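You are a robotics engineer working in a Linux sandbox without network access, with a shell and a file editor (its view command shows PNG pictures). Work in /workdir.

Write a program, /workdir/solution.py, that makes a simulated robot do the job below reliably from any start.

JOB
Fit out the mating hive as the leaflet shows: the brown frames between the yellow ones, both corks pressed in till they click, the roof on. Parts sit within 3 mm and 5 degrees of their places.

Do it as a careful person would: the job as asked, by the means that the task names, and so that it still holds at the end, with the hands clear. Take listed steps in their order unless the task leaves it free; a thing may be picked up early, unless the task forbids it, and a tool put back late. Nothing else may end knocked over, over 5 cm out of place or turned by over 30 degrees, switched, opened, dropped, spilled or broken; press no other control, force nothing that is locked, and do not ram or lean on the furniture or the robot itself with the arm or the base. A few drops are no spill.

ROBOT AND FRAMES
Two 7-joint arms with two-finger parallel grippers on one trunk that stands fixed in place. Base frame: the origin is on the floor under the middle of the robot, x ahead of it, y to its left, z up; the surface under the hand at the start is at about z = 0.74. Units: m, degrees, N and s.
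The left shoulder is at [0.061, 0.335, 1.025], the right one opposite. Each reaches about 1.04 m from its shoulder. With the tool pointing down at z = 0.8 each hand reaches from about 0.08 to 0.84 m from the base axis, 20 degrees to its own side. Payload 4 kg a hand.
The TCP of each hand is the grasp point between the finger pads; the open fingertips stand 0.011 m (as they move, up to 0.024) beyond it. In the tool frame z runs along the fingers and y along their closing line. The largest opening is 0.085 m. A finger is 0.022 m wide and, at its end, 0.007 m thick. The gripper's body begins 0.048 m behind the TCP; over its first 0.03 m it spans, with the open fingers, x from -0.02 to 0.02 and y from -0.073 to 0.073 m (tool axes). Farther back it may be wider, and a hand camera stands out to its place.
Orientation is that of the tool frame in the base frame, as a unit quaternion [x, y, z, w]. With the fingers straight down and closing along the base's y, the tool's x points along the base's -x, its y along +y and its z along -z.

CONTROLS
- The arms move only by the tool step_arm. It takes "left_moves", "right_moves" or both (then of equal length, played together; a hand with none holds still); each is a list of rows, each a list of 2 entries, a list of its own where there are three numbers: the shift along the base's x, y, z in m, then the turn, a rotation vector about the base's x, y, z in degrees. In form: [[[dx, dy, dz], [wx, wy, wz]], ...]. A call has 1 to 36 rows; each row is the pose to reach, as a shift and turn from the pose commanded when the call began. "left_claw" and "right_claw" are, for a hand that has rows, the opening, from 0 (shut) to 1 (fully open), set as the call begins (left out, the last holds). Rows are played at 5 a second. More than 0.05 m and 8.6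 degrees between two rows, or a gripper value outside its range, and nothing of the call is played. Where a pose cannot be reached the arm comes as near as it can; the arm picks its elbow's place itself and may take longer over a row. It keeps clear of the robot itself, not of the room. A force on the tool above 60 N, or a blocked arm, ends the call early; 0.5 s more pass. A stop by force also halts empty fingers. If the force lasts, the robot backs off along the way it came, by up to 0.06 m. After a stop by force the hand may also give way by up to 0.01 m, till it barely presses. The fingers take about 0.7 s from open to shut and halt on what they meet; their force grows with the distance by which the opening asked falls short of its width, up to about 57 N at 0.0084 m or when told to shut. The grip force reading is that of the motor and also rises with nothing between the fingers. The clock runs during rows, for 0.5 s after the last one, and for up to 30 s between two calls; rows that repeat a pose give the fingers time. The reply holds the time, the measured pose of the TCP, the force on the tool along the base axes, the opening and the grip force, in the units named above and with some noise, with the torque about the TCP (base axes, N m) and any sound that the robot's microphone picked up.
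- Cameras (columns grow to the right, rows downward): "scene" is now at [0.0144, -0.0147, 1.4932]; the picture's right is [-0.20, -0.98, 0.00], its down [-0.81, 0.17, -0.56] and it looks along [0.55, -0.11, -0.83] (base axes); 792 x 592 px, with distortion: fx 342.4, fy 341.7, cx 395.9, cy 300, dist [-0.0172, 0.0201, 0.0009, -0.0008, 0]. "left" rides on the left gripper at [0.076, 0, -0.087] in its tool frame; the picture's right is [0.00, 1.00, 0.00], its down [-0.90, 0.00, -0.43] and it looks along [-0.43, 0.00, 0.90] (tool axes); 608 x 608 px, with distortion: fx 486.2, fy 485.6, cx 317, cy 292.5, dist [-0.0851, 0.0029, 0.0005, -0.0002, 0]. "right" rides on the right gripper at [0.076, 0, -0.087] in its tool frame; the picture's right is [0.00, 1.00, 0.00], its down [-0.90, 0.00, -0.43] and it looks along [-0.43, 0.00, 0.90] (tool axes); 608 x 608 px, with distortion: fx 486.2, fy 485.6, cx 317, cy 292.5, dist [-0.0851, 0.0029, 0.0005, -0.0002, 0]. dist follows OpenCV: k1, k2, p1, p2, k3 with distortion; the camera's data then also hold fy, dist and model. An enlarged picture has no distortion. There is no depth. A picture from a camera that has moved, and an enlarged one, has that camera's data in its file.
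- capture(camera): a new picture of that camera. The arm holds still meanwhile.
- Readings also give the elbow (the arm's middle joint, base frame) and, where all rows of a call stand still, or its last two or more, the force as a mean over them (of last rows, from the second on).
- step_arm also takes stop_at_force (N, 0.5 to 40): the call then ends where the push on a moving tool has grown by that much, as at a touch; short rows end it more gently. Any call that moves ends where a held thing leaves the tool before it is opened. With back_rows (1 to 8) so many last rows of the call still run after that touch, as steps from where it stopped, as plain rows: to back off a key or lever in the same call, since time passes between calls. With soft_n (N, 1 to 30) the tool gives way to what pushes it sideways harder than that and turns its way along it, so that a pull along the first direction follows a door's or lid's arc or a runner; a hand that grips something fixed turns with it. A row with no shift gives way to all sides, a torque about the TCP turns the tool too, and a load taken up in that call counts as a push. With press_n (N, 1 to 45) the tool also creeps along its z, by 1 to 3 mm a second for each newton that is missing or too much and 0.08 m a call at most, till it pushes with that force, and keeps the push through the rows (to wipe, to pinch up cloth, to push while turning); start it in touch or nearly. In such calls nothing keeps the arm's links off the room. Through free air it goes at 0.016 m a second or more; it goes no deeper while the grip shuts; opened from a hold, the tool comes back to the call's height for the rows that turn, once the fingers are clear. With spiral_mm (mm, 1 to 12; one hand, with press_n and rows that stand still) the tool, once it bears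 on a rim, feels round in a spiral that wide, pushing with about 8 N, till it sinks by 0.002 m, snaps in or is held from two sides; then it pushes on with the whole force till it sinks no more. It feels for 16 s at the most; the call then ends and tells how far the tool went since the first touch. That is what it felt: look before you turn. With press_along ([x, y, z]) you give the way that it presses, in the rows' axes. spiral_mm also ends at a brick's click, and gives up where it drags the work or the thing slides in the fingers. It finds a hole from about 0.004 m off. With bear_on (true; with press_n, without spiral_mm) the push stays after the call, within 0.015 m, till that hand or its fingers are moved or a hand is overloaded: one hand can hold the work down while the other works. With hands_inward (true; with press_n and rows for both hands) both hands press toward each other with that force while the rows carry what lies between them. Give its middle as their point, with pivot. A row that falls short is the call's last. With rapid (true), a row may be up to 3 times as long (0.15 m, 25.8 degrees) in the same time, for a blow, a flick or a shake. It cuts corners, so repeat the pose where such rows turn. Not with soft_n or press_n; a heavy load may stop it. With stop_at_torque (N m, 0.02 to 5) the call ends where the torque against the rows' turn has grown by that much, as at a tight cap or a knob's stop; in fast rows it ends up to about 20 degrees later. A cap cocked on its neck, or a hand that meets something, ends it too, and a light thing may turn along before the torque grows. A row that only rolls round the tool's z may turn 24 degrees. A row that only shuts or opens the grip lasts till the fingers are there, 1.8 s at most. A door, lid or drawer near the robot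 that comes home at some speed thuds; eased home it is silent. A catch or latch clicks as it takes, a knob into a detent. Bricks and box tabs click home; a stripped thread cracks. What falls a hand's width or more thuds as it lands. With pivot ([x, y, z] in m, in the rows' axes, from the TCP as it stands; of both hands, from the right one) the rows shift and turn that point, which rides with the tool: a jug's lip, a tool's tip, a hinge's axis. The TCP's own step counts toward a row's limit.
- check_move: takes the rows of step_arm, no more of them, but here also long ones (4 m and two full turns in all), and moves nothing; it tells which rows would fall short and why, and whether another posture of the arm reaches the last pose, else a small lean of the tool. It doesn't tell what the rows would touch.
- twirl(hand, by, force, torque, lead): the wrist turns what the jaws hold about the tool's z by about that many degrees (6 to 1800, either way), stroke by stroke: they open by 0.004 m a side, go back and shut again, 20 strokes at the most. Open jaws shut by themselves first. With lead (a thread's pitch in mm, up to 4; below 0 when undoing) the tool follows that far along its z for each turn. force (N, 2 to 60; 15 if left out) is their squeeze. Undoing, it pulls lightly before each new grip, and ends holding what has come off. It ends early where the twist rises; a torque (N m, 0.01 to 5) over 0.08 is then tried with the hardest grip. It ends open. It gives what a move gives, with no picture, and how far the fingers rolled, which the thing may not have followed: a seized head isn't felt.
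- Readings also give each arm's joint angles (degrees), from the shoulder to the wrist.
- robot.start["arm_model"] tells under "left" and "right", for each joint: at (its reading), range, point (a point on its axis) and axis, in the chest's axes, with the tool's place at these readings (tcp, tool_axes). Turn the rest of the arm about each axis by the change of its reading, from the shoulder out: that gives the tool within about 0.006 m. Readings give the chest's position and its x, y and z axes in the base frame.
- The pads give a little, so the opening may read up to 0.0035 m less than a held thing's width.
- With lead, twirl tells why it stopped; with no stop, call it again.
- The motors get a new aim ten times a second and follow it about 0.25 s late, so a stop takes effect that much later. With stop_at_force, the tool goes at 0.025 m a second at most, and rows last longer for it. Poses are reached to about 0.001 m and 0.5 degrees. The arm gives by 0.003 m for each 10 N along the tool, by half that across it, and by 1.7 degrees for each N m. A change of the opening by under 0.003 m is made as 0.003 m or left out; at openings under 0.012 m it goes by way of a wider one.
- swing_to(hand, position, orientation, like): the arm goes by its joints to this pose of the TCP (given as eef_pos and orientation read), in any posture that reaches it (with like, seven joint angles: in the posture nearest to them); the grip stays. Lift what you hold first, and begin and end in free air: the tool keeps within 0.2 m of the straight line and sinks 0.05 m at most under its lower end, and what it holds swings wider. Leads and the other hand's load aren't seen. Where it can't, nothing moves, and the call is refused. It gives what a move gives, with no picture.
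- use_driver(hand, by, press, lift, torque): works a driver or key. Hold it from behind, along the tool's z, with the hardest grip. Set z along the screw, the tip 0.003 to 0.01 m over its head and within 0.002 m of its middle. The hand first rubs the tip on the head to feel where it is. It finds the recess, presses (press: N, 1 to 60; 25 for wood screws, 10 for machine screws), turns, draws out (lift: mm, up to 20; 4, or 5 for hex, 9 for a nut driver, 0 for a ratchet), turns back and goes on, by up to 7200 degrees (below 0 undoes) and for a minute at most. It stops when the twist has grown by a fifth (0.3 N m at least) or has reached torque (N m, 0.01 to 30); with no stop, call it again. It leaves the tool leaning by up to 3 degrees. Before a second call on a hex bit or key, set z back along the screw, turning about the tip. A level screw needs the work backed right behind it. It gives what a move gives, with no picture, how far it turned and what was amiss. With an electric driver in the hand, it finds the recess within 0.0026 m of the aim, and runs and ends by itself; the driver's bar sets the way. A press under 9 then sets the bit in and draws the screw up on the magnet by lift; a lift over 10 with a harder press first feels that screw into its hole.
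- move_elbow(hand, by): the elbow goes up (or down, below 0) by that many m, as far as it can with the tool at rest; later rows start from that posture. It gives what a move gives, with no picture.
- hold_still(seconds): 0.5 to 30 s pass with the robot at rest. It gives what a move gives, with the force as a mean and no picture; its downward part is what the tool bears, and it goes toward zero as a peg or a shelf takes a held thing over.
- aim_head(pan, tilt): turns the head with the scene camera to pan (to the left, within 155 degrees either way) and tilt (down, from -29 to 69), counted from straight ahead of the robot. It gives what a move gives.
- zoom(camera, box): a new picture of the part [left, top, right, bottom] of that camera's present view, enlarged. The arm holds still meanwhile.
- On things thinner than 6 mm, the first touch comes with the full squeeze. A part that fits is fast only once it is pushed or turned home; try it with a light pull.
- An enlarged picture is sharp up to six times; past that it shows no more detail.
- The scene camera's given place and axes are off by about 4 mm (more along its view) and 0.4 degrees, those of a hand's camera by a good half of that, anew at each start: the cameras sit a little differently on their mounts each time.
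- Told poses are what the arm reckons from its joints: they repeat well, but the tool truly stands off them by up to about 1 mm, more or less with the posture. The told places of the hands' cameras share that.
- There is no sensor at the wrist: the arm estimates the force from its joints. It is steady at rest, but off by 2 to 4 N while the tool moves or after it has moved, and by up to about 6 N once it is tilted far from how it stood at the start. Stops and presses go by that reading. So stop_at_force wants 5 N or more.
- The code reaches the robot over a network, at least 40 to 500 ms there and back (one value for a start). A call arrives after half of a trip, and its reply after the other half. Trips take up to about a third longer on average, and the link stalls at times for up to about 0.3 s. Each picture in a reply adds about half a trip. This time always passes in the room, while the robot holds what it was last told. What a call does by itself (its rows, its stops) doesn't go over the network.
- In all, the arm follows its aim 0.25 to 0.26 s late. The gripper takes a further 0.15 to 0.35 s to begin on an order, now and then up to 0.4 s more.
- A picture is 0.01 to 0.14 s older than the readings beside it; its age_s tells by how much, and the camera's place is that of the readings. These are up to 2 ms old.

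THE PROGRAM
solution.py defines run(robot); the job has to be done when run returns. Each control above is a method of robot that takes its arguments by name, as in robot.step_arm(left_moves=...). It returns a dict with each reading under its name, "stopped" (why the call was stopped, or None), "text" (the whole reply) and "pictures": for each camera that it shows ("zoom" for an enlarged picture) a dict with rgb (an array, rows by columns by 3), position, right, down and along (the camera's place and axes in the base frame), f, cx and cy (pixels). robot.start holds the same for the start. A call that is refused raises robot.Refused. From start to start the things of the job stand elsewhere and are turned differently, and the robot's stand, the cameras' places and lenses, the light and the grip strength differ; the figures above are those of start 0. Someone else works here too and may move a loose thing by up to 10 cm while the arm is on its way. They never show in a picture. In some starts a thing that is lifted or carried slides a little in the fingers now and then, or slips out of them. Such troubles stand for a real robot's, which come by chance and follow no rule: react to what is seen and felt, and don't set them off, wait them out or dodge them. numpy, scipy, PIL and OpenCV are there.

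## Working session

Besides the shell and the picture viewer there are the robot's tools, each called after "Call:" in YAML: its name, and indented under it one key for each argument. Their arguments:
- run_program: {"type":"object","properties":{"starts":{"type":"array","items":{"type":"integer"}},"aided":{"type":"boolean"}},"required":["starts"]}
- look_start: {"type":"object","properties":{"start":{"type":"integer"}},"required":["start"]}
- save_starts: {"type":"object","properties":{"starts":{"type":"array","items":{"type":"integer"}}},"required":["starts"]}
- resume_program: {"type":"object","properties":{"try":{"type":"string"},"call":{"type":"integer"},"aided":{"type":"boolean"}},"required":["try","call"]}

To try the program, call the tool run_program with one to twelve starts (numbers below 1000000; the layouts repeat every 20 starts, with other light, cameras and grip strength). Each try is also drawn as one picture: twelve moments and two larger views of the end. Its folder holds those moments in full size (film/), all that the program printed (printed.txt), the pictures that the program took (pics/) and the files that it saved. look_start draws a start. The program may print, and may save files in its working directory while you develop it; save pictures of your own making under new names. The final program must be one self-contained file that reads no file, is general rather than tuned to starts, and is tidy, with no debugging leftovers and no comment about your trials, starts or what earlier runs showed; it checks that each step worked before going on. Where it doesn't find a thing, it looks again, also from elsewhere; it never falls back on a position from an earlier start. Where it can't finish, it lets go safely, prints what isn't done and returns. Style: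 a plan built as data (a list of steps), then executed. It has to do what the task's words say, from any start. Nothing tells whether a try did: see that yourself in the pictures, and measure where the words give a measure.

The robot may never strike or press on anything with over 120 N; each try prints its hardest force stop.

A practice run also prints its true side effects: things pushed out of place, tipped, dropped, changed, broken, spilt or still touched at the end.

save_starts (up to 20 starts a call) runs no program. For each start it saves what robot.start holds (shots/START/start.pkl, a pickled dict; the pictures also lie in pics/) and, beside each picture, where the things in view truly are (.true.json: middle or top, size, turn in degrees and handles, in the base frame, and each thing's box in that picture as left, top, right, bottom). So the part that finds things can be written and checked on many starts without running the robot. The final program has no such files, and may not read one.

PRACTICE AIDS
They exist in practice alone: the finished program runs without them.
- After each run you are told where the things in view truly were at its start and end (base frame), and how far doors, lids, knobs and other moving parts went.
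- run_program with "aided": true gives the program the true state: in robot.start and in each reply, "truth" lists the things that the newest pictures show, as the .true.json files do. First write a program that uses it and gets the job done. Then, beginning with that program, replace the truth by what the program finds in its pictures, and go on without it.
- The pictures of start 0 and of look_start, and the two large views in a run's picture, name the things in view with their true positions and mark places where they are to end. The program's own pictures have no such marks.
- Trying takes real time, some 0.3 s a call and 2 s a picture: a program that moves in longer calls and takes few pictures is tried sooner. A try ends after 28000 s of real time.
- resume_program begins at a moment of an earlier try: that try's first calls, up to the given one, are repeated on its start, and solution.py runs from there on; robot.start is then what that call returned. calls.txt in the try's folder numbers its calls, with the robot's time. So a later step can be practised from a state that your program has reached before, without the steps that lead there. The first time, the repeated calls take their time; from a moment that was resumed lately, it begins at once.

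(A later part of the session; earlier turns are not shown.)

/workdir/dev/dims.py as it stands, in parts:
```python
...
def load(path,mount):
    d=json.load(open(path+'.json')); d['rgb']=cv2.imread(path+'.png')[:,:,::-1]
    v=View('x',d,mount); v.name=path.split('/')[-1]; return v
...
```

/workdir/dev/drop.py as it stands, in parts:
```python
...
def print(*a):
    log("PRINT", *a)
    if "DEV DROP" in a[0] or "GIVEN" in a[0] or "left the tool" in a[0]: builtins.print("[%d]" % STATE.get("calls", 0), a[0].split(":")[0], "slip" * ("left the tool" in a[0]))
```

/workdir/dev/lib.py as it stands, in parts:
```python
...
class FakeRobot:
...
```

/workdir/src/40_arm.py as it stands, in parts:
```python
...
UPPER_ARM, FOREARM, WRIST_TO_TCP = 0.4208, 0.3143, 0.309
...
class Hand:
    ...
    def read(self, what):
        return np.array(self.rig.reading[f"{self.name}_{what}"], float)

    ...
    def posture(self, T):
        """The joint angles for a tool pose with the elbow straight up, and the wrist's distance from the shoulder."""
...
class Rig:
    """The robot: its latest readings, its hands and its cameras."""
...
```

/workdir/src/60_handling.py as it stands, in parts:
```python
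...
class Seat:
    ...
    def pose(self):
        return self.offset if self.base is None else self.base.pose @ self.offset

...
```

```bash
cd /workdir && cat src/35_search.py; cat dev/harness.py dev/drop.py dev/resume.py dev/brief.sh dev/lg.sh dev/t_state.py
```

```text
# ---------------------------------------------------------------------------------------------
# Searching the table for a shape
# ---------------------------------------------------------------------------------------------

DIRECTIONS = 8
WHOLE_TABLE = ((0.17, -0.68), (1.0, 0.7))


@lru_cache(maxsize=None)
def stencil(shape, lie, bearing, slant):
    """What is seen of a shape from afar: level edge points with their directions, and spots of each paint."""
    T, far = np.reshape(lie, (4, 4)), 10.0
    camera = pose(apply(T, shape.middle)) @ turn("z", bearing) @ turn("y", slant) @ shift(z=far) @ turn("x", 180)
    line = outline(shape, T, camera, [], shape.radius / 25 / far, 0.7 * MM / far)
    tangents = line.tangents @ T[:3, :3].T
    edges = np.c_[apply(T, line.points), heading(tangents.T) + 90][np.abs(tangents[:, 2]) < 0.92]
    ticks = np.linspace(-1, 1, 70) * shape.radius / far
    rays = np.array([(u, v, 1.0) for u in ticks for v in ticks])
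    depth, body, paint, _ = cast_rays(camera, rays, [(shape, T)])
    spots = np.c_[apply(camera, rays * np.minimum(depth, far)[:, None]), paint][body == 0]
    spots = [spots[spots[:, 3] == p] for p in np.unique(paint[body == 0]) if PAINT_SPREAD[p] < 1]

    def thinned(table, count, step):
        table = table[np.linspace(0, len(table) - 1, count).astype(int)]
        rise = (table[:, 2] / step).round() * step - table[:, 2]
        table[:, :3] += rise[:, None] * camera[:3, 2] / camera[2, 2]
        return table

    step = max(4 * MM, (shape.radius / (32 * MM)).round() * 4 * MM / 2)
    return thinned(edges, 70, step), [thinned(patch, 13, 2 * step) for patch in spots if len(patch) > 25]


def novelty(view, known):
    """For each pixel of a view, how much an edge there counts: little where known things account for one."""
    weights = np.ones(view.rgb.shape[:2], np.float32)
    for thing in known:
        rest = [(t.shape, t.pose) for t in known if t is not thing]
        line = outline(thing.shape, thing.pose, view.pose, rest, 3 / view.focal[0], 1.5 / view.focal[0],
                       keep=lambda local: view.inside(view.pixels(local)))
        for pixel in view.project(apply(thing.pose, line.points)).round().astype(int):
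            cv2.circle(weights, tuple(pixel.tolist()), 4, 0.2, -1)
    return weights


class Change:
    """What two scene pictures, one from before a thing went missing and one from after, tell of where it can be."""
    TICKS = np.linspace(-1.2, 1.2, 721)
    UNSEEN = 0.7

    def __init__(self, before, after, former, known):
        def spread(picture, how):
            return how(picture, np.ones((3, 3), np.uint8))

        self.camera = after.pose
        rays = np.stack(np.broadcast_arrays(self.TICKS[None], self.TICKS[:, None], 1.0), -1)
        pixels = after.pixels(rays)
        seen = after.inside(pixels, 2)
        old, new = (np.log(view.colours(pixels) + 12) for view in (before, after))
        old += np.median((new - old)[seen], axis=0)
        size = np.linalg.norm(new - old, axis=2)
        noise = 3 * np.median(size[seen])
        self.changed = spread(np.clip((size - noise) / 0.06, 0, 1), cv2.dilate)

        def covered(bodies):
            mask = np.zeros(seen.shape, np.uint8)
            mask[seen] = cast_rays(self.camera, rays[seen], bodies)[1] >= 0
            return cv2.dilate(mask, np.ones((5, 5), np.uint8)) > 0

        self.depth = np.zeros(seen.shape)
        self.depth[seen] = np.minimum(cast_rays(self.camera, rays[seen], known)[0],
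                                      (TABLE - self.camera[2, 3]) / np.minimum(rays[seen] @ self.camera[2, :3], -0.3))
        self.depth[covered(before.blockers + after.blockers)] = 0
        vacated = covered([former])

        beyond = np.maximum(new - spread(old, cv2.dilate), spread(old, cv2.erode) - new).max(2)
        sharpness = [np.linalg.norm(spread(log, cv2.dilate) - spread(log, cv2.erode), axis=2) for log in (new, new - old)]
        fresh = (beyond > noise + 0.03) & (np.minimum(*sharpness) > 0.2) & (self.depth > 0) & ~(vacated & covered(known))
        self.changed[vacated] = np.maximum(self.changed[vacated], self.UNSEEN)
        marks = apply(self.camera, (rays * self.depth[..., None])[fresh])
        marks = marks[np.all((marks[:, :2] > WHOLE_TABLE[0]) & (marks[:, :2] < WHOLE_TABLE[1]), axis=1)]
        self.marks = np.random.default_rng(0).permutation(marks)[:300]
        self.weight = len(marks) / max(len(self.marks), 1)

    def allows(self, points):
        """For each point, 1 where something has changed, 0 where nothing has, and in between where that is not seen."""
        local = apply(inverse(self.camera), points)
        steps = (local[..., :2] / local[..., 2:] - self.TICKS[0]) / (self.TICKS[1] - self.TICKS[0])
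        column, row = np.moveaxis(np.clip(steps.round().astype(int), 0, len(self.TICKS) - 1), -1, 0)
        return np.where(local[..., 2] > self.depth[row, column] + 6 * MM, self.UNSEEN, self.changed[row, column])

    def explained_by(self, shape, T):
        """The share of the new edges that lie within the outline of a shape."""
        eye = apply(inverse(T), self.camera[:3, 3])
        slope = (self.marks - self.camera[:3, 3]) @ (T[:3, :3] @ shape.hull[:, :3].T)
        at = (5 * MM - shape.hull[:, :3] @ eye - shape.hull[:, 3]) / np.where(slope == 0, 1e-9, slope)
        within = np.where(slope < 0, at, 0).max(1) < np.where(slope < 0, 1.02, np.minimum(at, 1.02)).min(1)
        return (self.weight * within.sum() + 15) / (self.weight * len(within) + 15)

    def centres(self, radius):
        """The places at which there are many new edges, the most first."""
        marks = self.marks
        while self.weight * len(marks) > 15:
            rays = unit(marks - self.camera[:3, 3])
            near = np.linalg.norm(rays[:, None] - rays, axis=2) * np.linalg.norm(marks - self.camera[:3, 3], axis=1) < 1.5 * radius
            group = near[near.sum(1).argmax()]
            if self.weight * group.sum() > 15:
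                yield marks[group].mean(0)
            marks = marks[~group]


class Chart:
    """Views laid out on level planes over a patch of the table: edge directions and tints, cell by cell."""

    def __init__(self, views, novelties, change, patch, shape, cell):
        self.views, self.novelties, self.change, self.shape, self.cell = views, novelties, change, shape, cell
        self.xs, self.ys = (np.arange(a - shape.radius, b + shape.radius, cell) for a, b in zip(*patch))
        self.layers = {}

    def layer(self, z):
        key = round(z / MM)
        if key not in self.layers:
            grid = np.stack(np.broadcast_arrays(self.xs[:, None], self.ys[None], z), -1)
            shape = grid.shape[:2]
            tensor, tints = np.zeros(shape + (3,), np.float32), np.full(shape + (2,), 9, np.float32)
            best, new = np.zeros(shape), np.ones(shape, np.float32)
            for view in self.views:
                pixels = view.project(grid)
                room = np.minimum(pixels, view.size - 1 - pixels).min(2) - 3
                use = room > best
                if not use.any():
                    continue
                best[use] = room[use]
                span = self.cell * view.focal[0] / np.linalg.norm(grid[use].mean(0) - view.pose[:3, 3])
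                soft = cv2.GaussianBlur(view.rgb, (0, 0), max(0.3, 0.35 * span))
                rgb = cv2.remap(soft, pixels.astype(np.float32), None, cv2.INTER_LINEAR, borderMode=cv2.BORDER_REPLICATE)
                log = np.log(rgb + 12)
                dx, dy = (cv2.Sobel(log, cv2.CV_32F, a, b, scale=0.125) for a, b in ((0, 1), (1, 0)))
                tensor[use] = np.stack([(dx * dx).sum(2), (dx * dy).sum(2), (dy * dy).sum(2)], -1)[use]
                tints[use] = view.tint(rgb)[use]
                new[use] = cv2.remap(self.novelties[view], pixels.astype(np.float32), None, cv2.INTER_LINEAR)[use]
            xx, xy, yy = np.moveaxis(tensor, 2, 0)
            total = (xx + yy + 0.07 ** 2) / np.maximum(new, 0.3)
            allowed = self.change.allows(grid).astype(np.float32) if self.change else 1.0
            edges = []
            for angle in np.arange(DIRECTIONS) * 2 * np.pi / DIRECTIONS:
                along = np.maximum((np.cos(angle) * (xx - yy) + 2 * np.sin(angle) * xy) / total, 0).astype(np.float32)
                edges.append(0.5 * allowed * (along + cv2.dilate(along, np.ones((3, 3), np.uint8))))
            self.layers[key] = edges, tints, {}
        return self.layers[key]

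    def paint(self, z, paint):
        _, tints, paints = self.layer(z)
        if paint not in paints:
            paints[paint] = likeness(tints, paint).astype(np.float32)
        return paints[paint]

    def search(self, lie, height, yaws, count):
        """Scores and poses at which the shape would explain the chart; it lies as `lie`, raised, moved and turned."""
        shape = self.shape
        eye = self.views[0].pose[:3, 3] - (self.xs.mean(), self.ys.mean(), TABLE)
        slant = 15 * round(np.degrees(np.arccos(unit(eye)[2])) / 15)
        rim = int(shape.radius / self.cell) + 2
        rows, columns = len(self.xs) - 2 * rim, len(self.ys) - 2 * rim
        if min(rows, columns) < 1:
            return []
        found, clear = [], max(2, int(min(0.5 * shape.radius, 12 * MM) / self.cell))
        for yaw in yaws:
            def cells(points):
                turned = (points[:, 0] + 1j * points[:, 1]) * np.exp(1j * np.radians(yaw)) / self.cell
                return (np.clip(np.c_[turned.real, turned.imag].round().astype(int), -rim, rim) + rim).tolist()

            bearing = 45 * round((heading(eye) - yaw) / 45) % 360 if slant else 0
            edges, spots = stencil(shape, tuple(lie.ravel().round(4)), bearing, slant)
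            score = np.zeros((rows, columns), np.float32)
            for (i, j), (_, _, z, angle) in zip(cells(edges), edges.tolist()):
                direction = int(round((angle + yaw) / 180 * DIRECTIONS)) % DIRECTIONS
                score += self.layer(height + z)[0][direction][i:i + rows, j:j + columns]
            score /= len(edges)
            for patch in spots:
                fits = sum(self.paint(height + z, int(paint))[i:i + rows, j:j + columns]
                           for (i, j), (_, _, z, paint) in zip(cells(patch), patch.tolist()))
                score *= 0.3 + 0.7 / len(patch) * fits
            for _ in range(count):
                i, j = np.unravel_index(score.argmax(), score.shape)
                if score[i, j] < 0.15:
                    break
                T = shift(self.xs[i + rim], self.ys[j + rim], height) @ turn("z", yaw) @ lie
                found.append((score[i, j] * (0.5 + 0.5 * self.change.explained_by(shape, T) if self.change else 1), yaw, T))
                score[max(0, i - clear):i + clear + 1, max(0, j - clear):j + clear + 1] = 0
        best = []
        for score, yaw, T in sorted(found, key=lambda hint: -hint[0]):
            if all(abs(wrap(yaw - other)) > 25 or np.abs(T - U)[:2, 3].max() > clear * self.cell for _, other, U in best):
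                best.append((score, yaw, T))
            if len(best) == count:
                break
        return [(score, T) for score, _, T in best]


def paint_agreement(thing, views, others):
    """How well the seen faces of a thing have their paints, for the paint that does worst."""
    scores = {}
    for view in views:
        corners = apply(inverse(view.pose) @ thing.pose, thing.shape.corners)
        flat = np.clip(corners[:, :2] / np.maximum(corners[:, 2:], 0.02), -1.2, 1.2)
        us, vs = (np.linspace(a, b, 40) for a, b in zip(flat.min(0), flat.max(0)))
        rays = np.stack(np.broadcast_arrays(us[:, None], vs[None], 1.0), -1).reshape(-1, 3)
        bodies = [(t.shape, t.pose) for t in [thing] + list(others)] + view.blockers
        _, body, paint, _ = cast_rays(view.pose, rays, bodies)
        pixels = view.pixels(rays)
        tints = view.tint(view.colours(pixels[None])[0])
        seen = (body == 0) & view.inside(pixels)
        for number in np.unique(paint[seen]):
            scores.setdefault(number, []).extend(likeness(tints[seen & (paint == number)], number))
    return min([np.mean(s) for s in scores.values() if len(s) >= 12], default=0.0)


# ===== development harness (not part of the final program) =====
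import pickle, time, traceback, builtins
LOG = []; FITS = []; PICS = []; TRUTH = {}; STATE = {}
TRUE_NAME = {"hive": "mating hive", "roof": "hive roof", "feeder": "syrup feeder", "float": "feeder float", "first cork": "feed hole cork",
             "second cork": "feed hole cork", "first brown frame": "comb frame", "second brown frame": "comb frame",
             "first yellow frame": "foundation frame", "second yellow frame": "foundation frame"}
def log(*a): LOG.append(" ".join(str(x) for x in a))
def print(*a):
    log("PRINT", *a); builtins.print("[%d]" % STATE.get("calls", 0), " ".join(a).split("stopped in row")[0][:60], "slip" * ("left the tool" in a[0]))
def f1(v, k=1): return "(" + ",".join(("%." + str(k) + "f") % x for x in v) + ")"
_call = Rig.call
def call(self, control, **kw):
    before = {h.name: h.aim for h in self.hands}
    try: r = _call(self, control, **kw)
    except Trouble as t:
        log("REFUSED", t); raise
    STATE["calls"] = STATE.get("calls", 0) + 1
    if r.get("truth") and r.get("pictures"):
        tr = r["truth"]; tr = tr.get("things", tr) if isinstance(tr, dict) else tr
        TRUTH["now"] = tr
    s = "#%d t%.0f %s" % (STATE["calls"], self.reading["time_s"], control)
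    if control == "step_arm":
        h = [h for h in self.hands if h.name + "_moves" in kw][0]; rows = kw[h.name + "_moves"]
        goal = pose(before[h.name][:3, 3] + rows[-1][0], Rotation.from_rotvec(rows[-1][1], degrees=True).as_matrix() @ before[h.name][:3, :3])
        s = s[:-8] + "%s n%d d%s %s at%s err%s %.1fdeg F%s gap%.1f" % (h.name[0].upper(), len(rows), f1(np.array(rows[-1][0]) / MM), " ".join("%s=%s" % (k.split("_")[-1], np.round(v, 2)) for k, v in kw.items() if "moves" not in k),
             f1(h.pose[:3, 3] / MM, 0), f1((h.pose - goal)[:3, 3] / MM), apart(h.pose, goal)[1], f1(h.read("wrist_force"), 0), h.gap / MM)
        if len(rows) > 3 and np.linalg.norm(rows[-1][0]) > 0.1: s += " j" + f1(h.read("joint angles"), 0)
        if r["stopped"]: s += " STOP " + str(r["stopped"])
        extra = {k: v for k, v in r.items() if not k.startswith(("left", "right", "chest", "head")) and k not in ("time_s", "stopped", "text", "pictures", "truth") and not k.startswith("stopped")}
        if extra: s += " " + str(extra)
        if "press_n" in kw and not STATE.get("told"): STATE["told"] = 1; s += "\n" + r["text"]
    elif control == "hold_still" and kw["seconds"] == 0.5 or control in ("capture", "zoom"): return r
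    else: s += " " + str(kw.get("camera", kw.get("hand", "")))
    log(s); return r
Rig.call = call
_view = Rig.view
def view(self, camera, picture):
    v = _view(self, camera, picture); v.index = len(PICS)
    PICS.append(dict(camera=camera, call=STATE["calls"], reading={k: x for k, x in self.reading.items() if k not in ("pictures", "text")}, truth=TRUTH.get("now")))
    return v
Rig.view = view
def off_truth(t):
    c = [x for x in TRUTH.get("now") or [] if x["name"] == TRUE_NAME.get(t.name, t.name)]
    if not c: return ""
    x = min(c, key=lambda x: np.linalg.norm(np.array(x["centre"]) - t.middle))
    return " e" + f1((t.middle - x["centre"]) / MM) + ("/%.1f" % (wrap(2 * (heading(t.pose[:, 0]) - x["yaw"])) / 2) if t.kind.symmetry else "")
_measure = Bench.measure
def snapshot(bench): return [(t.name, t.pose, getattr(t.carrier, "name", None), t.lie) for t in bench.things if t.known]
def measure(self, things, views, tolerances=FINE, more=()):
    before = [t.pose for t in things]; snap = snapshot(self)
    sc = _measure(self, things, views, tolerances, more)
    FITS.append(dict(names=[t.name for t in things], before=snap, state=snapshot(self), views=[(v.index, v.nudge, v.mount.error, v.mount.cast) for v in views]))
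    def one(t, b, s):
        out = "%s %.2f mv%.1f/%.1f%s" % (t.name, s, np.linalg.norm(apply(b, t.shape.middle) - t.middle) / MM, apart(b, t.pose)[1], off_truth(t))
        if t.held:
            g = t.carrier.grip.grasp; six = twist(inverse(g.pinch) @ g.tool @ t.offset @ g.pinch)
            out += " inhand" + f1(np.r_[six[:3] / MM, np.degrees(six[3:])])
        return out
    log("   fit%d tol%g" % (len(FITS) - 1, tolerances[0]), " | ".join(one(*x) for x in zip(things, before, sc)))
    return sc
Bench.measure = measure
_change = Change.__init__
def change_init(self, before, after, former, known):
    _change(self, before, after, former, known); self.record = (before.index, after.index, former[1])
    log("   change", "%.0f marks" % (self.weight * len(self.marks)), *[f1(c / MM, 0) for c in itertools.islice(self.centres(former[0].radius), 3)])
Change.__init__ = change_init
_bsearch = Bench.search
def bsearch(self, thing, views, patch, change=None):
    s = _bsearch(self, thing, views, patch, change); s.name = thing.name; s.number = len(FITS)
    FITS.append(dict(names=[thing.name], before=snapshot(self), state=snapshot(self), patch=patch, change=change and change.record, haunts=[b.pose @ o for b, o in thing.haunts if b.known], views=[(v.index, v.nudge, v.mount.error, v.mount.cast) for v in views]))
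    return s
Bench.search = bsearch
def _tell_search(name):
    inner = getattr(Search, name)
    def outer(self, *a, **k):
        t0 = time.process_time(); r = inner(self, *a, **k); where = ""
        if r.pose is not None:
            t = Thing(self.name, self.kind); t.offset = r.pose
            where = f1(t.middle / MM, 0) + " yaw %.0f up" % heading(r.pose[:, 0]) + f1(r.pose[2, :3], 2) + off_truth(t)
            FITS[self.number].setdefault("found", []).append((name, r.score, r.pose))
        if r.score > 0.1 or name == "anyhow": log("   search%d" % self.number, name, self.name, "%.2f" % r.score, where, "%.1fs" % (time.process_time() - t0))
        return r
    setattr(Search, name, outer)
for _n in ("at", "on_table", "anyhow"): _tell_search(_n)
_advance = Fitter.advance
def advance(self, part):
    log("=====", part.name, "cpu %.0f" % time.process_time()); _advance(self, part)
    if part.known and part.seat.base.known and part.carrier is part.seat.base:
        log("===== done", part.name, part.fitted, "miss %.1f mm %.1f deg" % (part.seat.miss(part)[0] / MM, part.seat.miss(part)[1]))
Fitter.advance = advance
_route = route
def route(*a):
    r = _route(*a); STATE["route"] = r; return r
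def _tell(name):
    inner = getattr(Fitter, name)
    def outer(self, o, *a):
        log("  >", name, o.part.name, o.hand.name, "cost %.1f" % STATE["route"].cost, o.grasp.hold.point, "tilt %.0f strain %.1f crowd %.1f drop %.0f swivel %d" % (np.degrees(np.arccos(-o.tool[2, 2].clip(-1, 1))), o.strain, o.__dict__.get("crowding", -1), o.drop / MM, o.swivel))
        return inner(self, o, *a)
    setattr(Fitter, name, outer)
_tell("take"); _tell("put"); _tell("slide")
def _tell2(name):
    inner = getattr(Fitter, name)
    def outer(self, *a):
        log("  >", name); return inner(self, *a)
    setattr(Fitter, name, outer)
for _n in ("hand_over", "set_aside", "press"): _tell2(_n)
_run = run
def run(robot):
    t0 = time.process_time()
    try: _run(robot)
    except Exception:
        builtins.print('CRASH', traceback.format_exc()[-200:] if "dev stop" not in traceback.format_exc() else "(dev stop)"); log(traceback.format_exc())
    finally:
        log("cpu %.0f s" % (time.process_time() - t0))
        open("log.txt", "w").write("\n".join(LOG) + "\n")
        pickle.dump(dict(fits=FITS, pics=PICS), open("fits.pkl", "wb"))


# ===== dev only: let go of parts on the way, to practise recovery =====
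DROP_P = 0.5; DROPPED = set(); DROP_ONLY = None; DROP_TABLE = False; STOP_AFTER = None
_move = Hand.move
def move(self, *goals, step=0.04):
    if "rng" not in STATE: STATE["rng"] = np.random.default_rng(int(time.time() * 1000) % 2 ** 32)
    rng = STATE["rng"]
    if self.grip and len(goals) == 3 and self.grip.part.name not in DROPPED and (not DROP_ONLY or self.grip.part.name in DROP_ONLY):
        if rng.random() < DROP_P:
            part = self.grip.part; DROPPED.add(part.name)
            if DROP_TABLE:
                b = STATE["bench"]; att = lying(part.shape, -part.pose[2, :3]); att = pose(rotation=part.pose[:3, :3] @ att[:3, :3].T) @ att
                spots = [raised(s, 0.06) @ turn("y", rng.choice([-25, 25])) @ inverse(part.offset) for s in itertools.islice(free_spots(part, att, placed(b.others(part)), b.area), 4)]
                b.travel(self, min(spots, key=lambda T: self.strain(T) + 3 * rng.random())); poses = []; k = 0
            else:
                stops = [self.aim, *goals]
                poses = [T for a, b in zip(stops, stops[1:]) for T in self.line(a, b, step)]
                k = int(rng.integers(1, max(2, int(0.8 * len(poses)))))
            if not k or not self.follow(poses[:k])["stopped"]:
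                self.follow(poses[k:k + 3] or [self.aim], **{self.name + "_claw": min(1.0, (self.gap + 0.015) / FULL_GAP)})
                self.set_gap(self.gap); self.follow([self.aim] * 4); self.set_gap(0.0)
            raise Trouble("DEV DROP")
    return _move(self, *goals, step=step)
Hand.move = move
_advance3 = Fitter.advance
def advance(self, part):
    STATE["bench"] = self.bench; names = [s.part for s in PLAN]
    if STOP_AFTER and names.index(part.name) > names.index(STOP_AFTER): raise SystemError("dev stop")
    _advance3(self, part)
Fitter.advance = advance
GIVEN_UP = set(); TRIES = Counter(); GIVE_UP = 11
_fitted = Thing.fitted
Thing.fitted = property(lambda self: self.name in GIVEN_UP or _fitted.fget(self))
_advance5 = Fitter.advance
def advance(self, part):
    TRIES[part.name] += 1
    if TRIES[part.name] > GIVE_UP + 2 * part.seat.clicks if hasattr(part.seat, "clicks") else TRIES[part.name] > GIVE_UP or part.seat.base.name in GIVEN_UP or part.name == "roof" and "crown board" in GIVEN_UP:
        GIVEN_UP.add(part.name); print("GIVEN UP " + part.name); return
    _advance5(self, part)
Fitter.advance = advance
def print(*a):
    log("PRINT", *a)
    if "DEV DROP" in a[0] or "GIVEN" in a[0] or "left the tool" in a[0]: builtins.print("[%d]" % STATE.get("calls", 0), a[0].split(":")[0], "slip" * ("left the tool" in a[0]))
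# resume.py RUN CALL [STOP_AFTER]: builds solution.py so that it goes on from the state that the run had at that call
import sys, pickle, glob, subprocess, numpy as np
d = pickle.load(open(sorted(glob.glob(f'/workdir/runs/{sys.argv[1]}*'))[0] + '/fits.pkl', 'rb')); call = int(sys.argv[2])
fits, pics = d['fits'], d['pics']
n = max(i for i, F in enumerate(fits) if max(pics[v[0]]['call'] for v in F['views']) <= call)
F = fits[n]; mounts = {}
for G in fits[:n + 1]:
    for i, nudge, error, cast in G['views']: mounts[pics[i]['camera']] = (error.tolist(), cast.tolist())
state = {name: (T.tolist(), c, None if lie is None else lie.tolist()) for name, T, c, lie in F['state']}
first = next(G['state'] for G in fits if len(G['state']) >= 16)
if F.get('found'):
    _, score, T = max(F['found'], key=lambda f: f[1]); state[F['names'][0]] = (T.tolist(), None, None); print('found', F['names'], score)
open('/tmp/state.py', 'w').write(f'''
R_STATE = {state!r}
R_MOUNTS = {mounts!r}
R_AREA = {[T[:2, 3].tolist() for name, T, c, lie in first if name != "leaflet"]!r}
R_STOP = {(sys.argv[3].replace("_", " ") if len(sys.argv) > 3 else None)!r}
_rig_init = Rig.__init__
def rig_init(self, robot):
    class Proxy:
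        def __getattr__(s, k): return getattr(robot, k)
    p = Proxy(); r = robot.hold_still(seconds=0.5); p.start = dict(r, pictures=robot.capture(camera="scene")["pictures"]); _rig_init(self, p)
Rig.__init__ = rig_init
def get_bearings(rig, bench, things):
    rig.scene = rig.capture("scene")
    for c, (e, cast) in R_MOUNTS.items(): rig.mounts[c].error, rig.mounts[c].cast = np.array(e), np.array(cast)
    for name, (T, c, lie) in R_STATE.items():
        t = things[name]; t.offset = np.array(T); t.lie = None if lie is None else np.array(lie)
        if lie is None and c is None:
            for L in t.kind.lies:
                if max((t.pose @ a)[2, :3] @ L[2, :3] for a in t.kind.turns) > 0.9995 and lowest(placed([t])) < TABLE + 0.002:
                    t.offset = max((t.pose @ a for a in t.kind.turns), key=lambda T: T[2, :3] @ L[2, :3]); t.lie = L
    for name, (T, c, lie) in R_STATE.items():
        if c in things: things[name].pass_to(things[c])
        elif c: things[name].lost = True
    for t in things.values():
        if t.seat and t.carrier is t.seat.base: t.seat.awaits_click = t.seat.awaits_click and (t.pose - t.seat.pose)[2, 3] > 1 * MM
    bench.area = ConvexHull(R_AREA).equations
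_advance4 = Fitter.advance
def advance(self, part):
    names = [s.part for s in PLAN]
    if R_STOP and names.index(part.name) > names.index(R_STOP): raise SystemError("dev stop")
    _advance4(self, part)
Fitter.advance = advance
''')
subprocess.run(['/workdir/build.sh', '/tmp/state.py'] + sys.argv[4:])
#!/bin/bash
# brief.sh RUN FROMCALL LINES [width]: only decisions, searches and troubles
awk -v c="$2" -v n="$3" '/^#/{k=substr($1,2)+0; if(k>=c) f=1} f&&(/^  >|PRINT|REFUSED|change|Error|STOP.*(block|over|left the)/||/search.* 0\.[4-9]/){print "["k"]" $0; if(++m>=n) exit}' /workdir/runs/$1/log.txt | cut -c1-${4:-150} | uniq -f1
#!/bin/bash
# lg.sh RUN FROMCALL LINES [width]: log from a call on
awk -v c="$2" -v n="$3" '/^#/{k=substr($1,2)+0; if(k>=c) f=1} f&&!/swing_to/{print; if(++m>=n) exit}' /workdir/runs/$1/log.txt | sed -e 's/; the commanded pose is now the measured one//; s/the force on the tool changed by as much as was asked/force/; s/stopped in row/row/' | cut -c1-${4:-170}
# t_state.py RUN CALL PART: plan offline from a run's state
import subprocess,sys
subprocess.run(['python3','/workdir/dev/resume.py',sys.argv[1],sys.argv[2]],capture_output=True)
exec(open('/workdir/dev/t_plan.py').read().split("if __name__")[0])
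src=open('/tmp/state.py').read(); exec(src.split('_rig_init = ')[0]); exec('def get_bearings'+src.split('def get_bearings')[1].split('_advance4')[0].replace('rig.scene = rig.capture("scene")','pass'))
rig=Run(sys.argv[1]).rig; th={n:Thing(n,k) for n,k in KINDS.items()}; b=Bench(rig,list(th.values()))
for st in PLAN: th[st.part].seat=Seat(th[st.base],pose(np.array(st.place)*MM),st.way_in)
get_bearings(rig,b,th); p=th[sys.argv[3].replace('_',' ')]
if __name__=='__main__':
    t0=time.time(); r=route(p,rig.hands,placed(b.others(p)),b.area); print(tell(r),'%.0fs'%(time.time()-t0))
    m=make_room(p,rig.hands,b.others(p),b.laden,b.area,0.11); print('ROOM %.1f'%m.cost,m.first and (m.first.part.name,d(m.first),(m.then.along*1000).round(),m.then.degrees),'%.0fs'%(time.time()-t0))
```

```bash
cd /workdir && dev/lg.sh 022_start111 84 30 210; echo; cat /tmp/exp2.py | head -50; cat runs/023_start111/printed.txt | tail -20 | cut -c1-200
```

```text
#84 t224 L n1 d(0.0,0.0,0.0) claw=0.0 at(343,-45,777) err(0.1,0.1,0.3) 0.2deg F(-1,-0,-1) gap13.9
#85 t226 L n7 d(0.0,0.0,40.0)  at(343,-45,817) err(0.3,0.1,0.2) 0.4deg F(-1,1,-2) gap13.9
===== entrance gate cpu 93
  > hand_over
#86 t234 L n22 d(106.8,-3.6,238.6)  at(450,-49,1056) err(0.3,0.4,0.5) 0.1deg F(-3,2,4) gap13.9 j(-34,81,-90,114,176,-10,86)
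   fit37 tol1.5 entrance gate 0.67 mv0.1/0.5 e(-0.1,1.1,1.0)/-0.2 inhand(-0.1,-0.1,0.2,0.2,0.4,0.0)
#90 t236 L n1 d(0.0,0.2,-0.3)  at(450,-49,1055) err(-0.2,0.1,0.4) 0.2deg F(-1,2,5) gap13.9
#91 t237 R n1 d(0.0,0.0,0.0) claw=0.75 at(280,-550,1120) err(-0.3,-0.2,0.0) 0.5deg F(2,0,-0) gap63.9
#92 t241 R n16 d(169.7,376.5,-74.2)  at(449,-173,1046) err(-0.7,0.3,0.0) 0.5deg F(-0,3,-1) gap63.9 j(-34,42,-19,111,-64,86,-31)
#93 t242 R n3 d(0.1,49.8,-3.2)  at(450,-124,1043) err(-0.2,0.0,0.0) 0.2deg F(0,4,-1) gap63.9
   fit38 tol1.5 entrance gate 0.67 mv0.8/0.3 e(0.5,0.9,0.3)/0.3 inhand(0.7,-0.1,0.6,0.1,0.7,0.1)
#98 t249 R n18 d(0.6,29.9,-3.5) force=8.0 at(450,-94,1039) err(-0.3,0.1,-0.1) 0.4deg F(1,2,0) gap63.9
#99 t251 R n1 d(0.0,0.0,0.0) claw=0.0 at(451,-94,1039) err(0.1,-0.2,0.0) 0.1deg F(1,2,-1) gap50.0
#100 t252 L n1 d(0.0,0.0,0.0) claw=0.31 at(450,-49,1054) err(0.2,0.1,-0.7) 0.2deg F(-2,1,6) gap25.7
#101 t253 L n5 d(-0.3,69.8,4.8)  at(449,21,1060) err(-0.5,-0.1,0.2) 0.2deg F(-2,2,5) gap25.7
#102 t257 L n16 d(-169.7,528.9,60.2)  at(315,442,1108) err(35.0,-108.2,-12.2) 21.7deg F(-1,-2,2) gap25.7 j(-64,9,-37,90,175,-98,175)
PRINT entrance gate: the left hand did not get where it should (out of reach)
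===== entrance gate cpu 94
  > hand_over
#103 t258 L n5 d(-35.0,108.2,12.2)  at(315,442,1108) err(35.2,-108.5,-12.4) 21.7deg F(-2,-2,2) gap25.7 j(-64,9,-37,90,175,-98,175)
PRINT entrance gate: the left hand did not get where it should (out of reach)
===== entrance gate cpu 94
  > hand_over
#104 t259 L n5 d(-35.2,108.5,12.4)  at(315,442,1109) err(35.2,-107.6,-11.2) 21.7deg F(-0,-2,1) gap25.7 j(-64,9,-37,90,176,-98,175)
PRINT entrance gate: the left hand did not get where it should (out of reach)
===== entrance gate cpu 94
  > hand_over
#105 t260 L n5 d(-35.2,107.6,11.2)  at(316,443,1108) err(36.3,-107.4,-11.6) 21.6deg F(-1,1,2) gap25.7 j(-64,9,-37,90,175,-98,175)
PRINT entrance gate: the left hand did not get where it should (out of reach)
===== entrance gate cpu 95


def _run(robot):
    class Proxy:
        def __getattr__(s, k): return getattr(robot, k)
    p = Proxy(); r = robot.hold_still(seconds=0.5); p.start = dict(r, pictures=robot.capture(camera="scene")["pictures"])
    rig = Rig(p)
    h = min(rig.hands, key=lambda h: h.read("joint angles")[5])
    def say(w): builtins.print(w, f1(h.read("joint angles"), 0), f1(h.pose[:3, 3], 2), f1(h.read("elbow"), 2))
    def swing(T):
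        try: rig.call("swing_to", hand=h.name, position=T[:3, 3].tolist(), orientation=Rotation.from_matrix(T[:3, :3]).as_quat().tolist(), like=h.posture(T)[0].tolist())
        except Trouble as t: builtins.print("refused")
        h.aim = h.pose
    say("start")
    S = shift(0.68, 0.55 * h.side, 1.12) @ pointing_down(20 * h.side, 62)
    builtins.print("model", f1(h.posture(S)[0], 0))
    rig.call("move_elbow", hand=h.name, by=0.3); say("elbow")
    swing(S); say("direct")
    if h.read("joint angles")[5] < 0:
        h.follow(h.line(h.aim, S)); say("line"); swing(S); say("swing")
    swing(h.home); say("home")
start (-64,9,-37,90,175,-98,175) (0.32,0.44,1.11) (0.08,0.39,1.44)
model (-19,16,0,105,168,4,-169)
elbow (-64,9,-37,90,175,-98,175) (0.32,0.44,1.11) (0.08,0.39,1.44)
direct (-23,16,-5,105,155,4,-155) (0.68,0.55,1.12) (0.17,0.38,1.43)
home (-36,-1,10,94,0,87,25) (0.28,0.55,1.12) (0.05,0.33,1.45)
```

```bash
cd /workdir && cat dev/lib.py dev/t_plan.py dev/t_fallen.py dev/show.py | cut -c1-260
```

```text
import json, glob, pickle, time, sys, os
from types import SimpleNamespace as NS
for f in sorted(glob.glob('/workdir/src/*.py')): exec(compile(open(f).read(),f,'exec'))
np.set_printoptions(suppress=True,linewidth=160)
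exec('def load'+open('/workdir/dev/dims.py').read().split('def load')[1])
TKINDS={'mating hive':HIVE,'frame holder':HOLDER,'foundation frame':YELLOW_FRAME,'comb frame':BROWN_FRAME,'queen grid':GRID,'syrup feeder':FEEDER,'feeder float':FLOAT,'entrance gate':GATE,'crown board':BOARD,'hive roof':ROOF,'feed hole cork':CORK,'gate rest':R
def true_pose(t):
    k=TKINDS[t['name']]; mid=k.shape.middle.copy()
    if t['name']=='leaflet': mid[1]=0
    return shift(*t['centre'])@turn('z',t['yaw'])@turn('x',t['tilt'] if t['name']=='entrance gate' else 0)@shift(*-mid)
def truth(s):
    T={}
    for c in ['scene','left','right']:
        for t in json.load(open(f'/workdir/shots/{s}/pics/000_{c}.true.json'))['things']:
            if t['name'] in TKINDS: T[(t['name'],tuple(t['centre']))]=t
    out=[]
    for t in T.values():
        o=T_(TKINDS[t['name']].shape,true_pose(t)); o.name=t['name']; out.append(o)
    return out
def start_views(s):
    d=pickle.load(open(f'/workdir/shots/{s}/start.pkl','rb'))
    V={c:View(c,p,Mount()) for c,p in d['pictures'].items()}
    bl=[(sh,pose(d[h+'_eef_pos'],Rotation.from_quat(d[h+'_orientation']).as_matrix())) for h in ('left','right') for sh in gripper_shapes(85)]
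    for c,v in V.items(): v.blockers=bl; v.name=f'{s}{c}'
    return V,d
LEAF={0:(0.879,-0.179,-91),1:(0.837,0.039,-82),3:(0.819,0.001,-85),5:(0.887,0.066,-93),6:(0.836,-0.104,-90),7:(0.833,-0.089,-90),10:(0.929,0.035,-82),13:(0.843,-0.026,-87),14:(0.936,-0.056,-95),16:(0.903,-0.115,-88),17:(0.808,-0.099,-88),19:(0.945,-0.001,-98),
_truth=truth
def truth(s):
    s%=20; out=_truth(s); names=[t.name for t in out]
    def add(name,c,yaw,tilt=0):
        if name not in names:
            o=T_(TKINDS[name].shape,true_pose(dict(name=name,centre=c,yaw=yaw,tilt=tilt))); o.name=name; out.append(o)
    if s in LEAF: add('leaflet',[*LEAF[s][:2],0.873],LEAF[s][2])
    if s==19: add('entrance gate',[0.757,0.043,0.745],150,67)
    if s==16: add('frame holder',[0.679,0.124,0.802],-90)
    return out
class FakeRobot:
    class Refused(Exception): pass
def survey_views(s):
    recs=pickle.load(open(f'/workdir/survey/{s}/survey.pkl','rb'))
    files=[f[:-4] for f in sorted(glob.glob(f'/workdir/survey/{s}/*.png')) if '/000_' not in f]
    rb=FakeRobot(); rb.start=pickle.load(open(f'/workdir/shots/{s}/start.pkl','rb')); rig=Rig(rb); V=[]
    for r,f in zip(recs,files):
        d=json.load(open(f+'.json')); d['rgb']=cv2.imread(f+'.png')[:,:,::-1]; rig.reading=r['reading']
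        v=rig.view(r['camera'],d); v.name=f'{s} '+f.split('/')[-1]; V.append(v)
    return rig,V
SURVEYED=[0,1,3,5,6,7,10,13,14,16,17,19]
class Run:
    def __init__(s,name):
        s.dir=sorted(glob.glob(f'/workdir/runs/{name}*'))[0]; d=pickle.load(open(s.dir+'/fits.pkl','rb')); s.fits,s.pics=d['fits'],d['pics']
        s.files=sorted([f[:-4] for f in glob.glob(s.dir+'/pics/*.png') if '/000_' not in f],key=lambda f:int(f.split('/')[-1].split('_')[0]))
        rb=FakeRobot(); rb.start=pickle.load(open('/workdir/shots/0/start.pkl','rb')); rb.start['chest position']=s.pics[0]['reading']['chest position']; s.rig=Rig(rb)
    def view(s,i,nudge=None,error=None,cast=None):
        f=s.files[i]; d=json.load(open(f+'.json')); d['rgb']=cv2.imread(f+'.png')[:,:,::-1]; s.rig.reading=s.pics[i]['reading']
        v=s.rig.view(s.pics[i]['camera'],d); v.name='%s #%d'%(f.split('/')[-1],s.pics[i]['call'])
        if nudge is not None: v.nudge=nudge; v.mount.error=error; v.mount.cast=cast
        return v
    def fit(s,n,key='state'):
        F=s.fits[n]; V=[s.view(*x) for x in F['views']]; th={}
        for name,T,c,lie in F[key]:
            th[name]=t=Thing(name,KINDS[name]); t.offset=T; t.lie=lie
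        for name,T,c,lie in F[key]:
            if c in th: th[name].pass_to(th[c])
            elif c:
                h=[h for h in s.rig.hands if h.name==c][0]; th[name].pass_to(h); k=KINDS[name]
                g=min(k.grasps,key=lambda g:(lambda a:a[0]/MM+a[1])(apart(inverse(g.tool),th[name].offset))); h.grip=NS(grasp=g,part=th[name],swivel=0,in_hand=inverse(g.tool))
        return Bench(s.rig,list(th.values())),[th[n] for n in F['names']],V
sys.tracebacklimit=4
exec(open('/workdir/dev/lib.py').read())
NAMES={'mating hive':['hive'],'frame holder':['frame holder'],'foundation frame':['first yellow frame','second yellow frame'],'comb frame':['first brown frame','second brown frame'],'queen grid':['queen grid'],'syrup feeder':['feeder'],'feeder float':['float']
def world(s):
    rb=FakeRobot(); rb.start=pickle.load(open(f'/workdir/shots/{s}/start.pkl','rb')); rig=Rig(rb); th={}
    for t in truth(s):
        n=[n for n in NAMES[t.name] if n not in th][0]; th[n]=o=Thing(n,KINDS[n]); o.offset=t.pose
    for st in PLAN: th[st.part].seat=Seat(th[st.base],pose(np.array(st.place)*MM),st.way_in)
    for n in th:
        if 'frame' in n and n!='frame holder' or n=='queen grid': th[n].pass_to(th['frame holder'])
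    b=Bench(rig,list(th.values())); b.area=ConvexHull([t.middle[:2] for t in th.values() if t.name!='leaflet']).equations
    return rig,b,th
def d(o):
    if isinstance(o,Carry): return 'carry'+o.hand.name[0]+str(o.grasp.hold.point).replace(' ','')
    return '%s%d:%.1f+%.1f'%(o.hand.name[0],np.degrees(np.arccos(-o.tool[2,2].clip(-1,1)))+.5,o.strain,o.crowding)+('d%d'%(o.drop*1000) if o.drop else '')+(str(o.grasp.hold.point).replace(' ','') if o.grasp not in o.part.kind.grasps else '')
def tell(r):
    if r.then is None: return 'NONE'
    return ('H' if r.then.hand is not r.first.hand else '')+('T' if isinstance(r.then,Option) and not r.then.snug else '')+' %.1f '%r.cost+d(r.first)+' '+d(r.then)
if __name__=='__main__':
  for s in map(int,sys.argv[1:]):
    rig,b,th=world(s); out=[]; t0=time.time()
    for st in PLAN:
        p=th[st.part]; r=route(p,rig.hands,placed(b.others(p)),b.area)
        if r.cost>12:
            m=make_room(p,rig.hands,b.others(p),b.laden,b.area,0.11); out.append('ROOM %.1f %s %s %s'%(m.cost,m.first and m.first.part.name,m.first and d(m.first),m.first and (m.then.along*1000).round()))
        if r.cost>4 or st is PLAN[0]: out.append(p.name.split()[-1]+' '+tell(r))
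        p.carrier=p.seat.base; p.pose=p.seat.pose
    print(s,'%.0fs'%(time.time()-t0),' | '.join(out),flush=True)
exec(open('/workdir/dev/t_plan.py').read().split("if __name__")[0])
rng=np.random.default_rng(int(sys.argv[1])); N=int(sys.argv[2])
for name in sys.argv[3:]:
    name,_,which=name.partition(':'); name=name.replace('_',' ')
    for li,lie in enumerate(KINDS[name].lies):
        if which and str(li) not in which: continue
        res=[]; t0=time.time()
        for _ in range(N):
            s=int(rng.integers(20)); rig,b,th=world(s); p=th[name]
            for st in PLAN:
                if st.part==name: break
                q=th[st.part]; q.carrier=q.seat.base; q.pose=q.seat.pose
            a,z=p.middle[:2],p.seat.pose[:2,3]
            p.pass_to(None)
            while True:
                xy=a+(z-a)*rng.random()+rng.normal(0,0.05,2); p.offset=shift(*xy,TABLE)@turn('z',rng.uniform(0,360))@lie
                if clearance(placed([p]),placed(b.others(p)),False)>0.002: break
            r=route(p,rig.hands,placed(b.others(p)),b.area)
            res.append(tell(r).split()[0 if r.then is None or tell(r)[0]!=' ' else 0] if r.then is None else (tell(r).split(' ')[0]+('C' if isinstance(r.then,Carry) else '') or 'D')+'%.0f'%r.cost)
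            if r.cost>12: m=make_room(p,rig.hands,b.others(p),b.laden,b.area,0.11); res[-1]='R%.0f/%s/%.0f/%d'%(m.cost,m.then.thing.name[-4:],1000*np.linalg.norm(m.then.along),m.then.degrees) if m.first else 'NONE'
            if res[-1]=='NONE': res[-1]+='(%d:%.2f,%.2f,c%d)'%(s,*xy,1000*clearance(placed([p]),placed(b.others(p)),False))
        print(name,li,(-lie[2,:3]).round(1)+0,'%.0fs'%(time.time()-t0),' '.join(res),flush=True)
# show.py run cols size fit[:view]... -> /tmp/show.png (crop round the fitted things)
exec(open('/workdir/dev/lib.py').read())
R=Run(sys.argv[1]); cols=int(sys.argv[2]); size=int(sys.argv[3]); ims=[]
for a in sys.argv[4:]:
    if a[0]=='p':
        i=min(range(len(R.pics)),key=lambda i:abs(R.pics[i]['call']-int(a[1:]))); v=R.view(i); im=cv2.imread(R.files[i]+'.png'); k=size/max(im.shape[:2]); im=cv2.resize(im,None,fx=k,fy=k,interpolation=cv2.INTER_AREA); cv2.putText(im,v.name,(4,14),0,0.5,(0,255,
    n,_,k=a.partition(':'); b,things,V=R.fit(int(n))
    for v in ([V[int(k)]] if k else V):
        px=v.project(apply(things[-1].pose,things[-1].shape.corners)); lo=np.clip(px.min(0)-25,0,v.size-40); hi=np.clip(px.max(0)+25,40,v.size); sc=min(4,size/(hi-lo).max())
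        im=overlay(v,things,sc,[t for t in b.things if t not in things]); lo,hi=(lo*sc).astype(int),(hi*sc).astype(int)
        im=im[lo[1]:hi[1],lo[0]:hi[0]].copy(); cv2.putText(im,f'fit{n} '+v.name,(4,14),0,0.5,(0,255,255),1); ims.append(im)
montage(ims,cols,'/tmp/show.png')
```

```bash
cd /workdir && grep -n -B2 "did not get" runs/022_start110/log.txt | grep "^[0-9]*-#" | cut -c1-220 | head -8; grep -l "robot itself\|self" runs/*/log.txt | head
```

```text
206-#188 t457 R n1 d(0.0,0.0,0.0) claw=0.19 at(280,-550,1120) err(0.0,0.0,0.0) 0.0deg F(0,2,-1) gap15.8
207-#189 t466 R n21 d(40.6,725.7,-213.7)  at(318,122,922) err(-2.6,-53.6,15.9) 4.2deg F(2,3,1) gap15.8 j(78,54,-12,69,51,96,-137)
213-#194 t479 R n1 d(0.0,0.0,0.0) claw=0.19 at(280,-550,1120) err(-0.1,0.1,0.2) 0.0deg F(0,1,-1) gap15.8
214-#195 t488 R n22 d(55.9,746.9,-214.2)  at(331,137,922) err(-5.0,-60.0,15.9) 4.6deg F(-0,4,-2) gap15.8 j(82,55,-3,65,46,93,-131)
220-#200 t502 R n1 d(0.0,0.0,0.0) claw=0.19 at(280,-550,1120) err(0.0,0.1,0.2) 0.0deg F(1,0,0) gap15.8
221-#201 t510 R n21 d(40.5,726.2,-214.4)  at(317,121,921) err(-2.9,-54.8,15.2) 4.4deg F(2,4,-1) gap15.8 j(83,53,-2,70,45,92,-133)
227-#206 t524 R n1 d(0.0,0.0,0.0) claw=0.19 at(280,-550,1120) err(0.0,0.1,0.1) 0.0deg F(-0,1,-0) gap15.8
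228-#207 t533 R n22 d(55.9,747.0,-214.6)  at(331,138,922) err(-5.1,-59.6,16.8) 4.8deg F(-1,3,-0) gap15.8 j(82,55,-2,65,46,93,-131)
runs/012_start10/log.txt
runs/012_start4/log.txt
runs/012_start5/log.txt
runs/012_start7/log.txt
runs/012_start8/log.txt
runs/015_start0/log.txt
runs/015_start3/log.txt
runs/015_start6/log.txt
```

```bash
cd /workdir && cat > /tmp/t.py <<'E'
exec(open('/workdir/dev/lib.py').read())
rows=[]
for d in sorted(glob.glob('/workdir/runs/0[12]*')):
    try: D=pickle.load(open(d+'/fits.pkl','rb'))
    except Exception: continue
    rb=FakeRobot(); rb.start=pickle.load(open('/workdir/shots/0/start.pkl','rb')); rb.start['chest position']=D['pics'][0]['reading']['chest position']; rig=Rig(rb)
    for p in D['pics']:
        rig.reading=p['reading']
        for h in rig.hands:
            j,span=h.posture(h.pose); w=h.pose[:3,3]-WRIST_TO_TCP*h.pose[:3,2]
            sag=h.shoulder[2]+UPPER_ARM*np.cos(np.radians(j[1]))-h.read('elbow')[2]
            rows.append((j[0],span,w[0],w[1]*h.side,w[2],h.read('joint angles')[0],sag,np.degrees(np.arccos(-h.pose[2,2].clip(-1,1)))))
R=np.array(rows); print(len(R))
U=R[np.unique((R[:,:2]/[2,0.02]).round(),axis=0,return_index=True)[1]]
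print(U[np.argsort(-U[:,0])][:14].round(2))
print('sag pct',np.percentile(R[:,6],[50,90,99,99.9,100]).round(3))
for lo,hi in ((0,20),(20,45),(45,60),(60,100)):
    m=(R[:,7]>=lo)&(R[:,7]<hi); print(lo,hi,m.sum(),np.percentile(R[m,6],[50,90,99,100]).round(3))
E
python3 /tmp/t.py 2>&1 | tail -24
```

```text
Traceback (most recent call last):
  File "/tmp/t.py", line 6, in <module>
    rb=FakeRobot(); rb.start=pickle.load(open('/workdir/shots/0/start.pkl','rb')); rb.start['chest position']=D['pics'][0]['reading']['chest position']; rig=Rig(rb)
                                                                                                              ~~~~~~~~~^^^
IndexError: list index out of range
```

```bash
cd /workdir && sed -i "s/    except Exception: continue/    except Exception: continue\n    if not D['pics']: continue/" /tmp/t.py && python3 /tmp/t.py 2>&1 | tail -24
```

```text
12462
[[ 78.54   0.42   0.12   0.01   1.29 -44.5    0.03  11.82]
 [ 77.07   0.67   0.2   -0.26   1.3  -90.9    0.02  10.21]
 [ 77.02   0.63   0.2   -0.26   1.18 -90.7    0.02  10.21]
 [ 76.45   0.67   0.2   -0.26   1.31  58.1    0.05   9.87]
 [ 76.27   0.63   0.2   -0.26   1.18  54.3    0.07   9.87]
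 [ 74.05   0.52   0.2   -0.17   1.08  55.8    0.02  64.31]
 [ 72.67   0.43   0.16   0.     1.28 -51.3    0.05  11.96]
 [ 70.     0.63   0.27  -0.23   1.21 -92.1    0.04  15.93]
 [ 69.86   0.67   0.29  -0.28   1.16  53.4    0.05  19.93]
 [ 69.75   0.63   0.27  -0.24   1.22 -92.9    0.04  15.93]
 [ 69.72   0.61   0.27  -0.24   1.09 -93.2    0.04  15.88]
 [ 69.7    0.71   0.29  -0.28   1.29  58.4    0.03  19.93]
 [ 69.16   0.53   0.23  -0.12   1.24  46.4    0.02  20.04]
 [ 68.57   0.65   0.29  -0.25   1.21  51.1    0.04  16.46]]
sag pct [-0.     0.017  0.088  0.204  0.28 ]
0 20 11383 [-0.     0.012  0.075  0.178]
20 45 907 [0.008 0.052 0.176 0.212]
45 60 126 [0.011 0.082 0.152 0.152]
60 100 46 [0.012 0.269 0.28  0.28 ]
```

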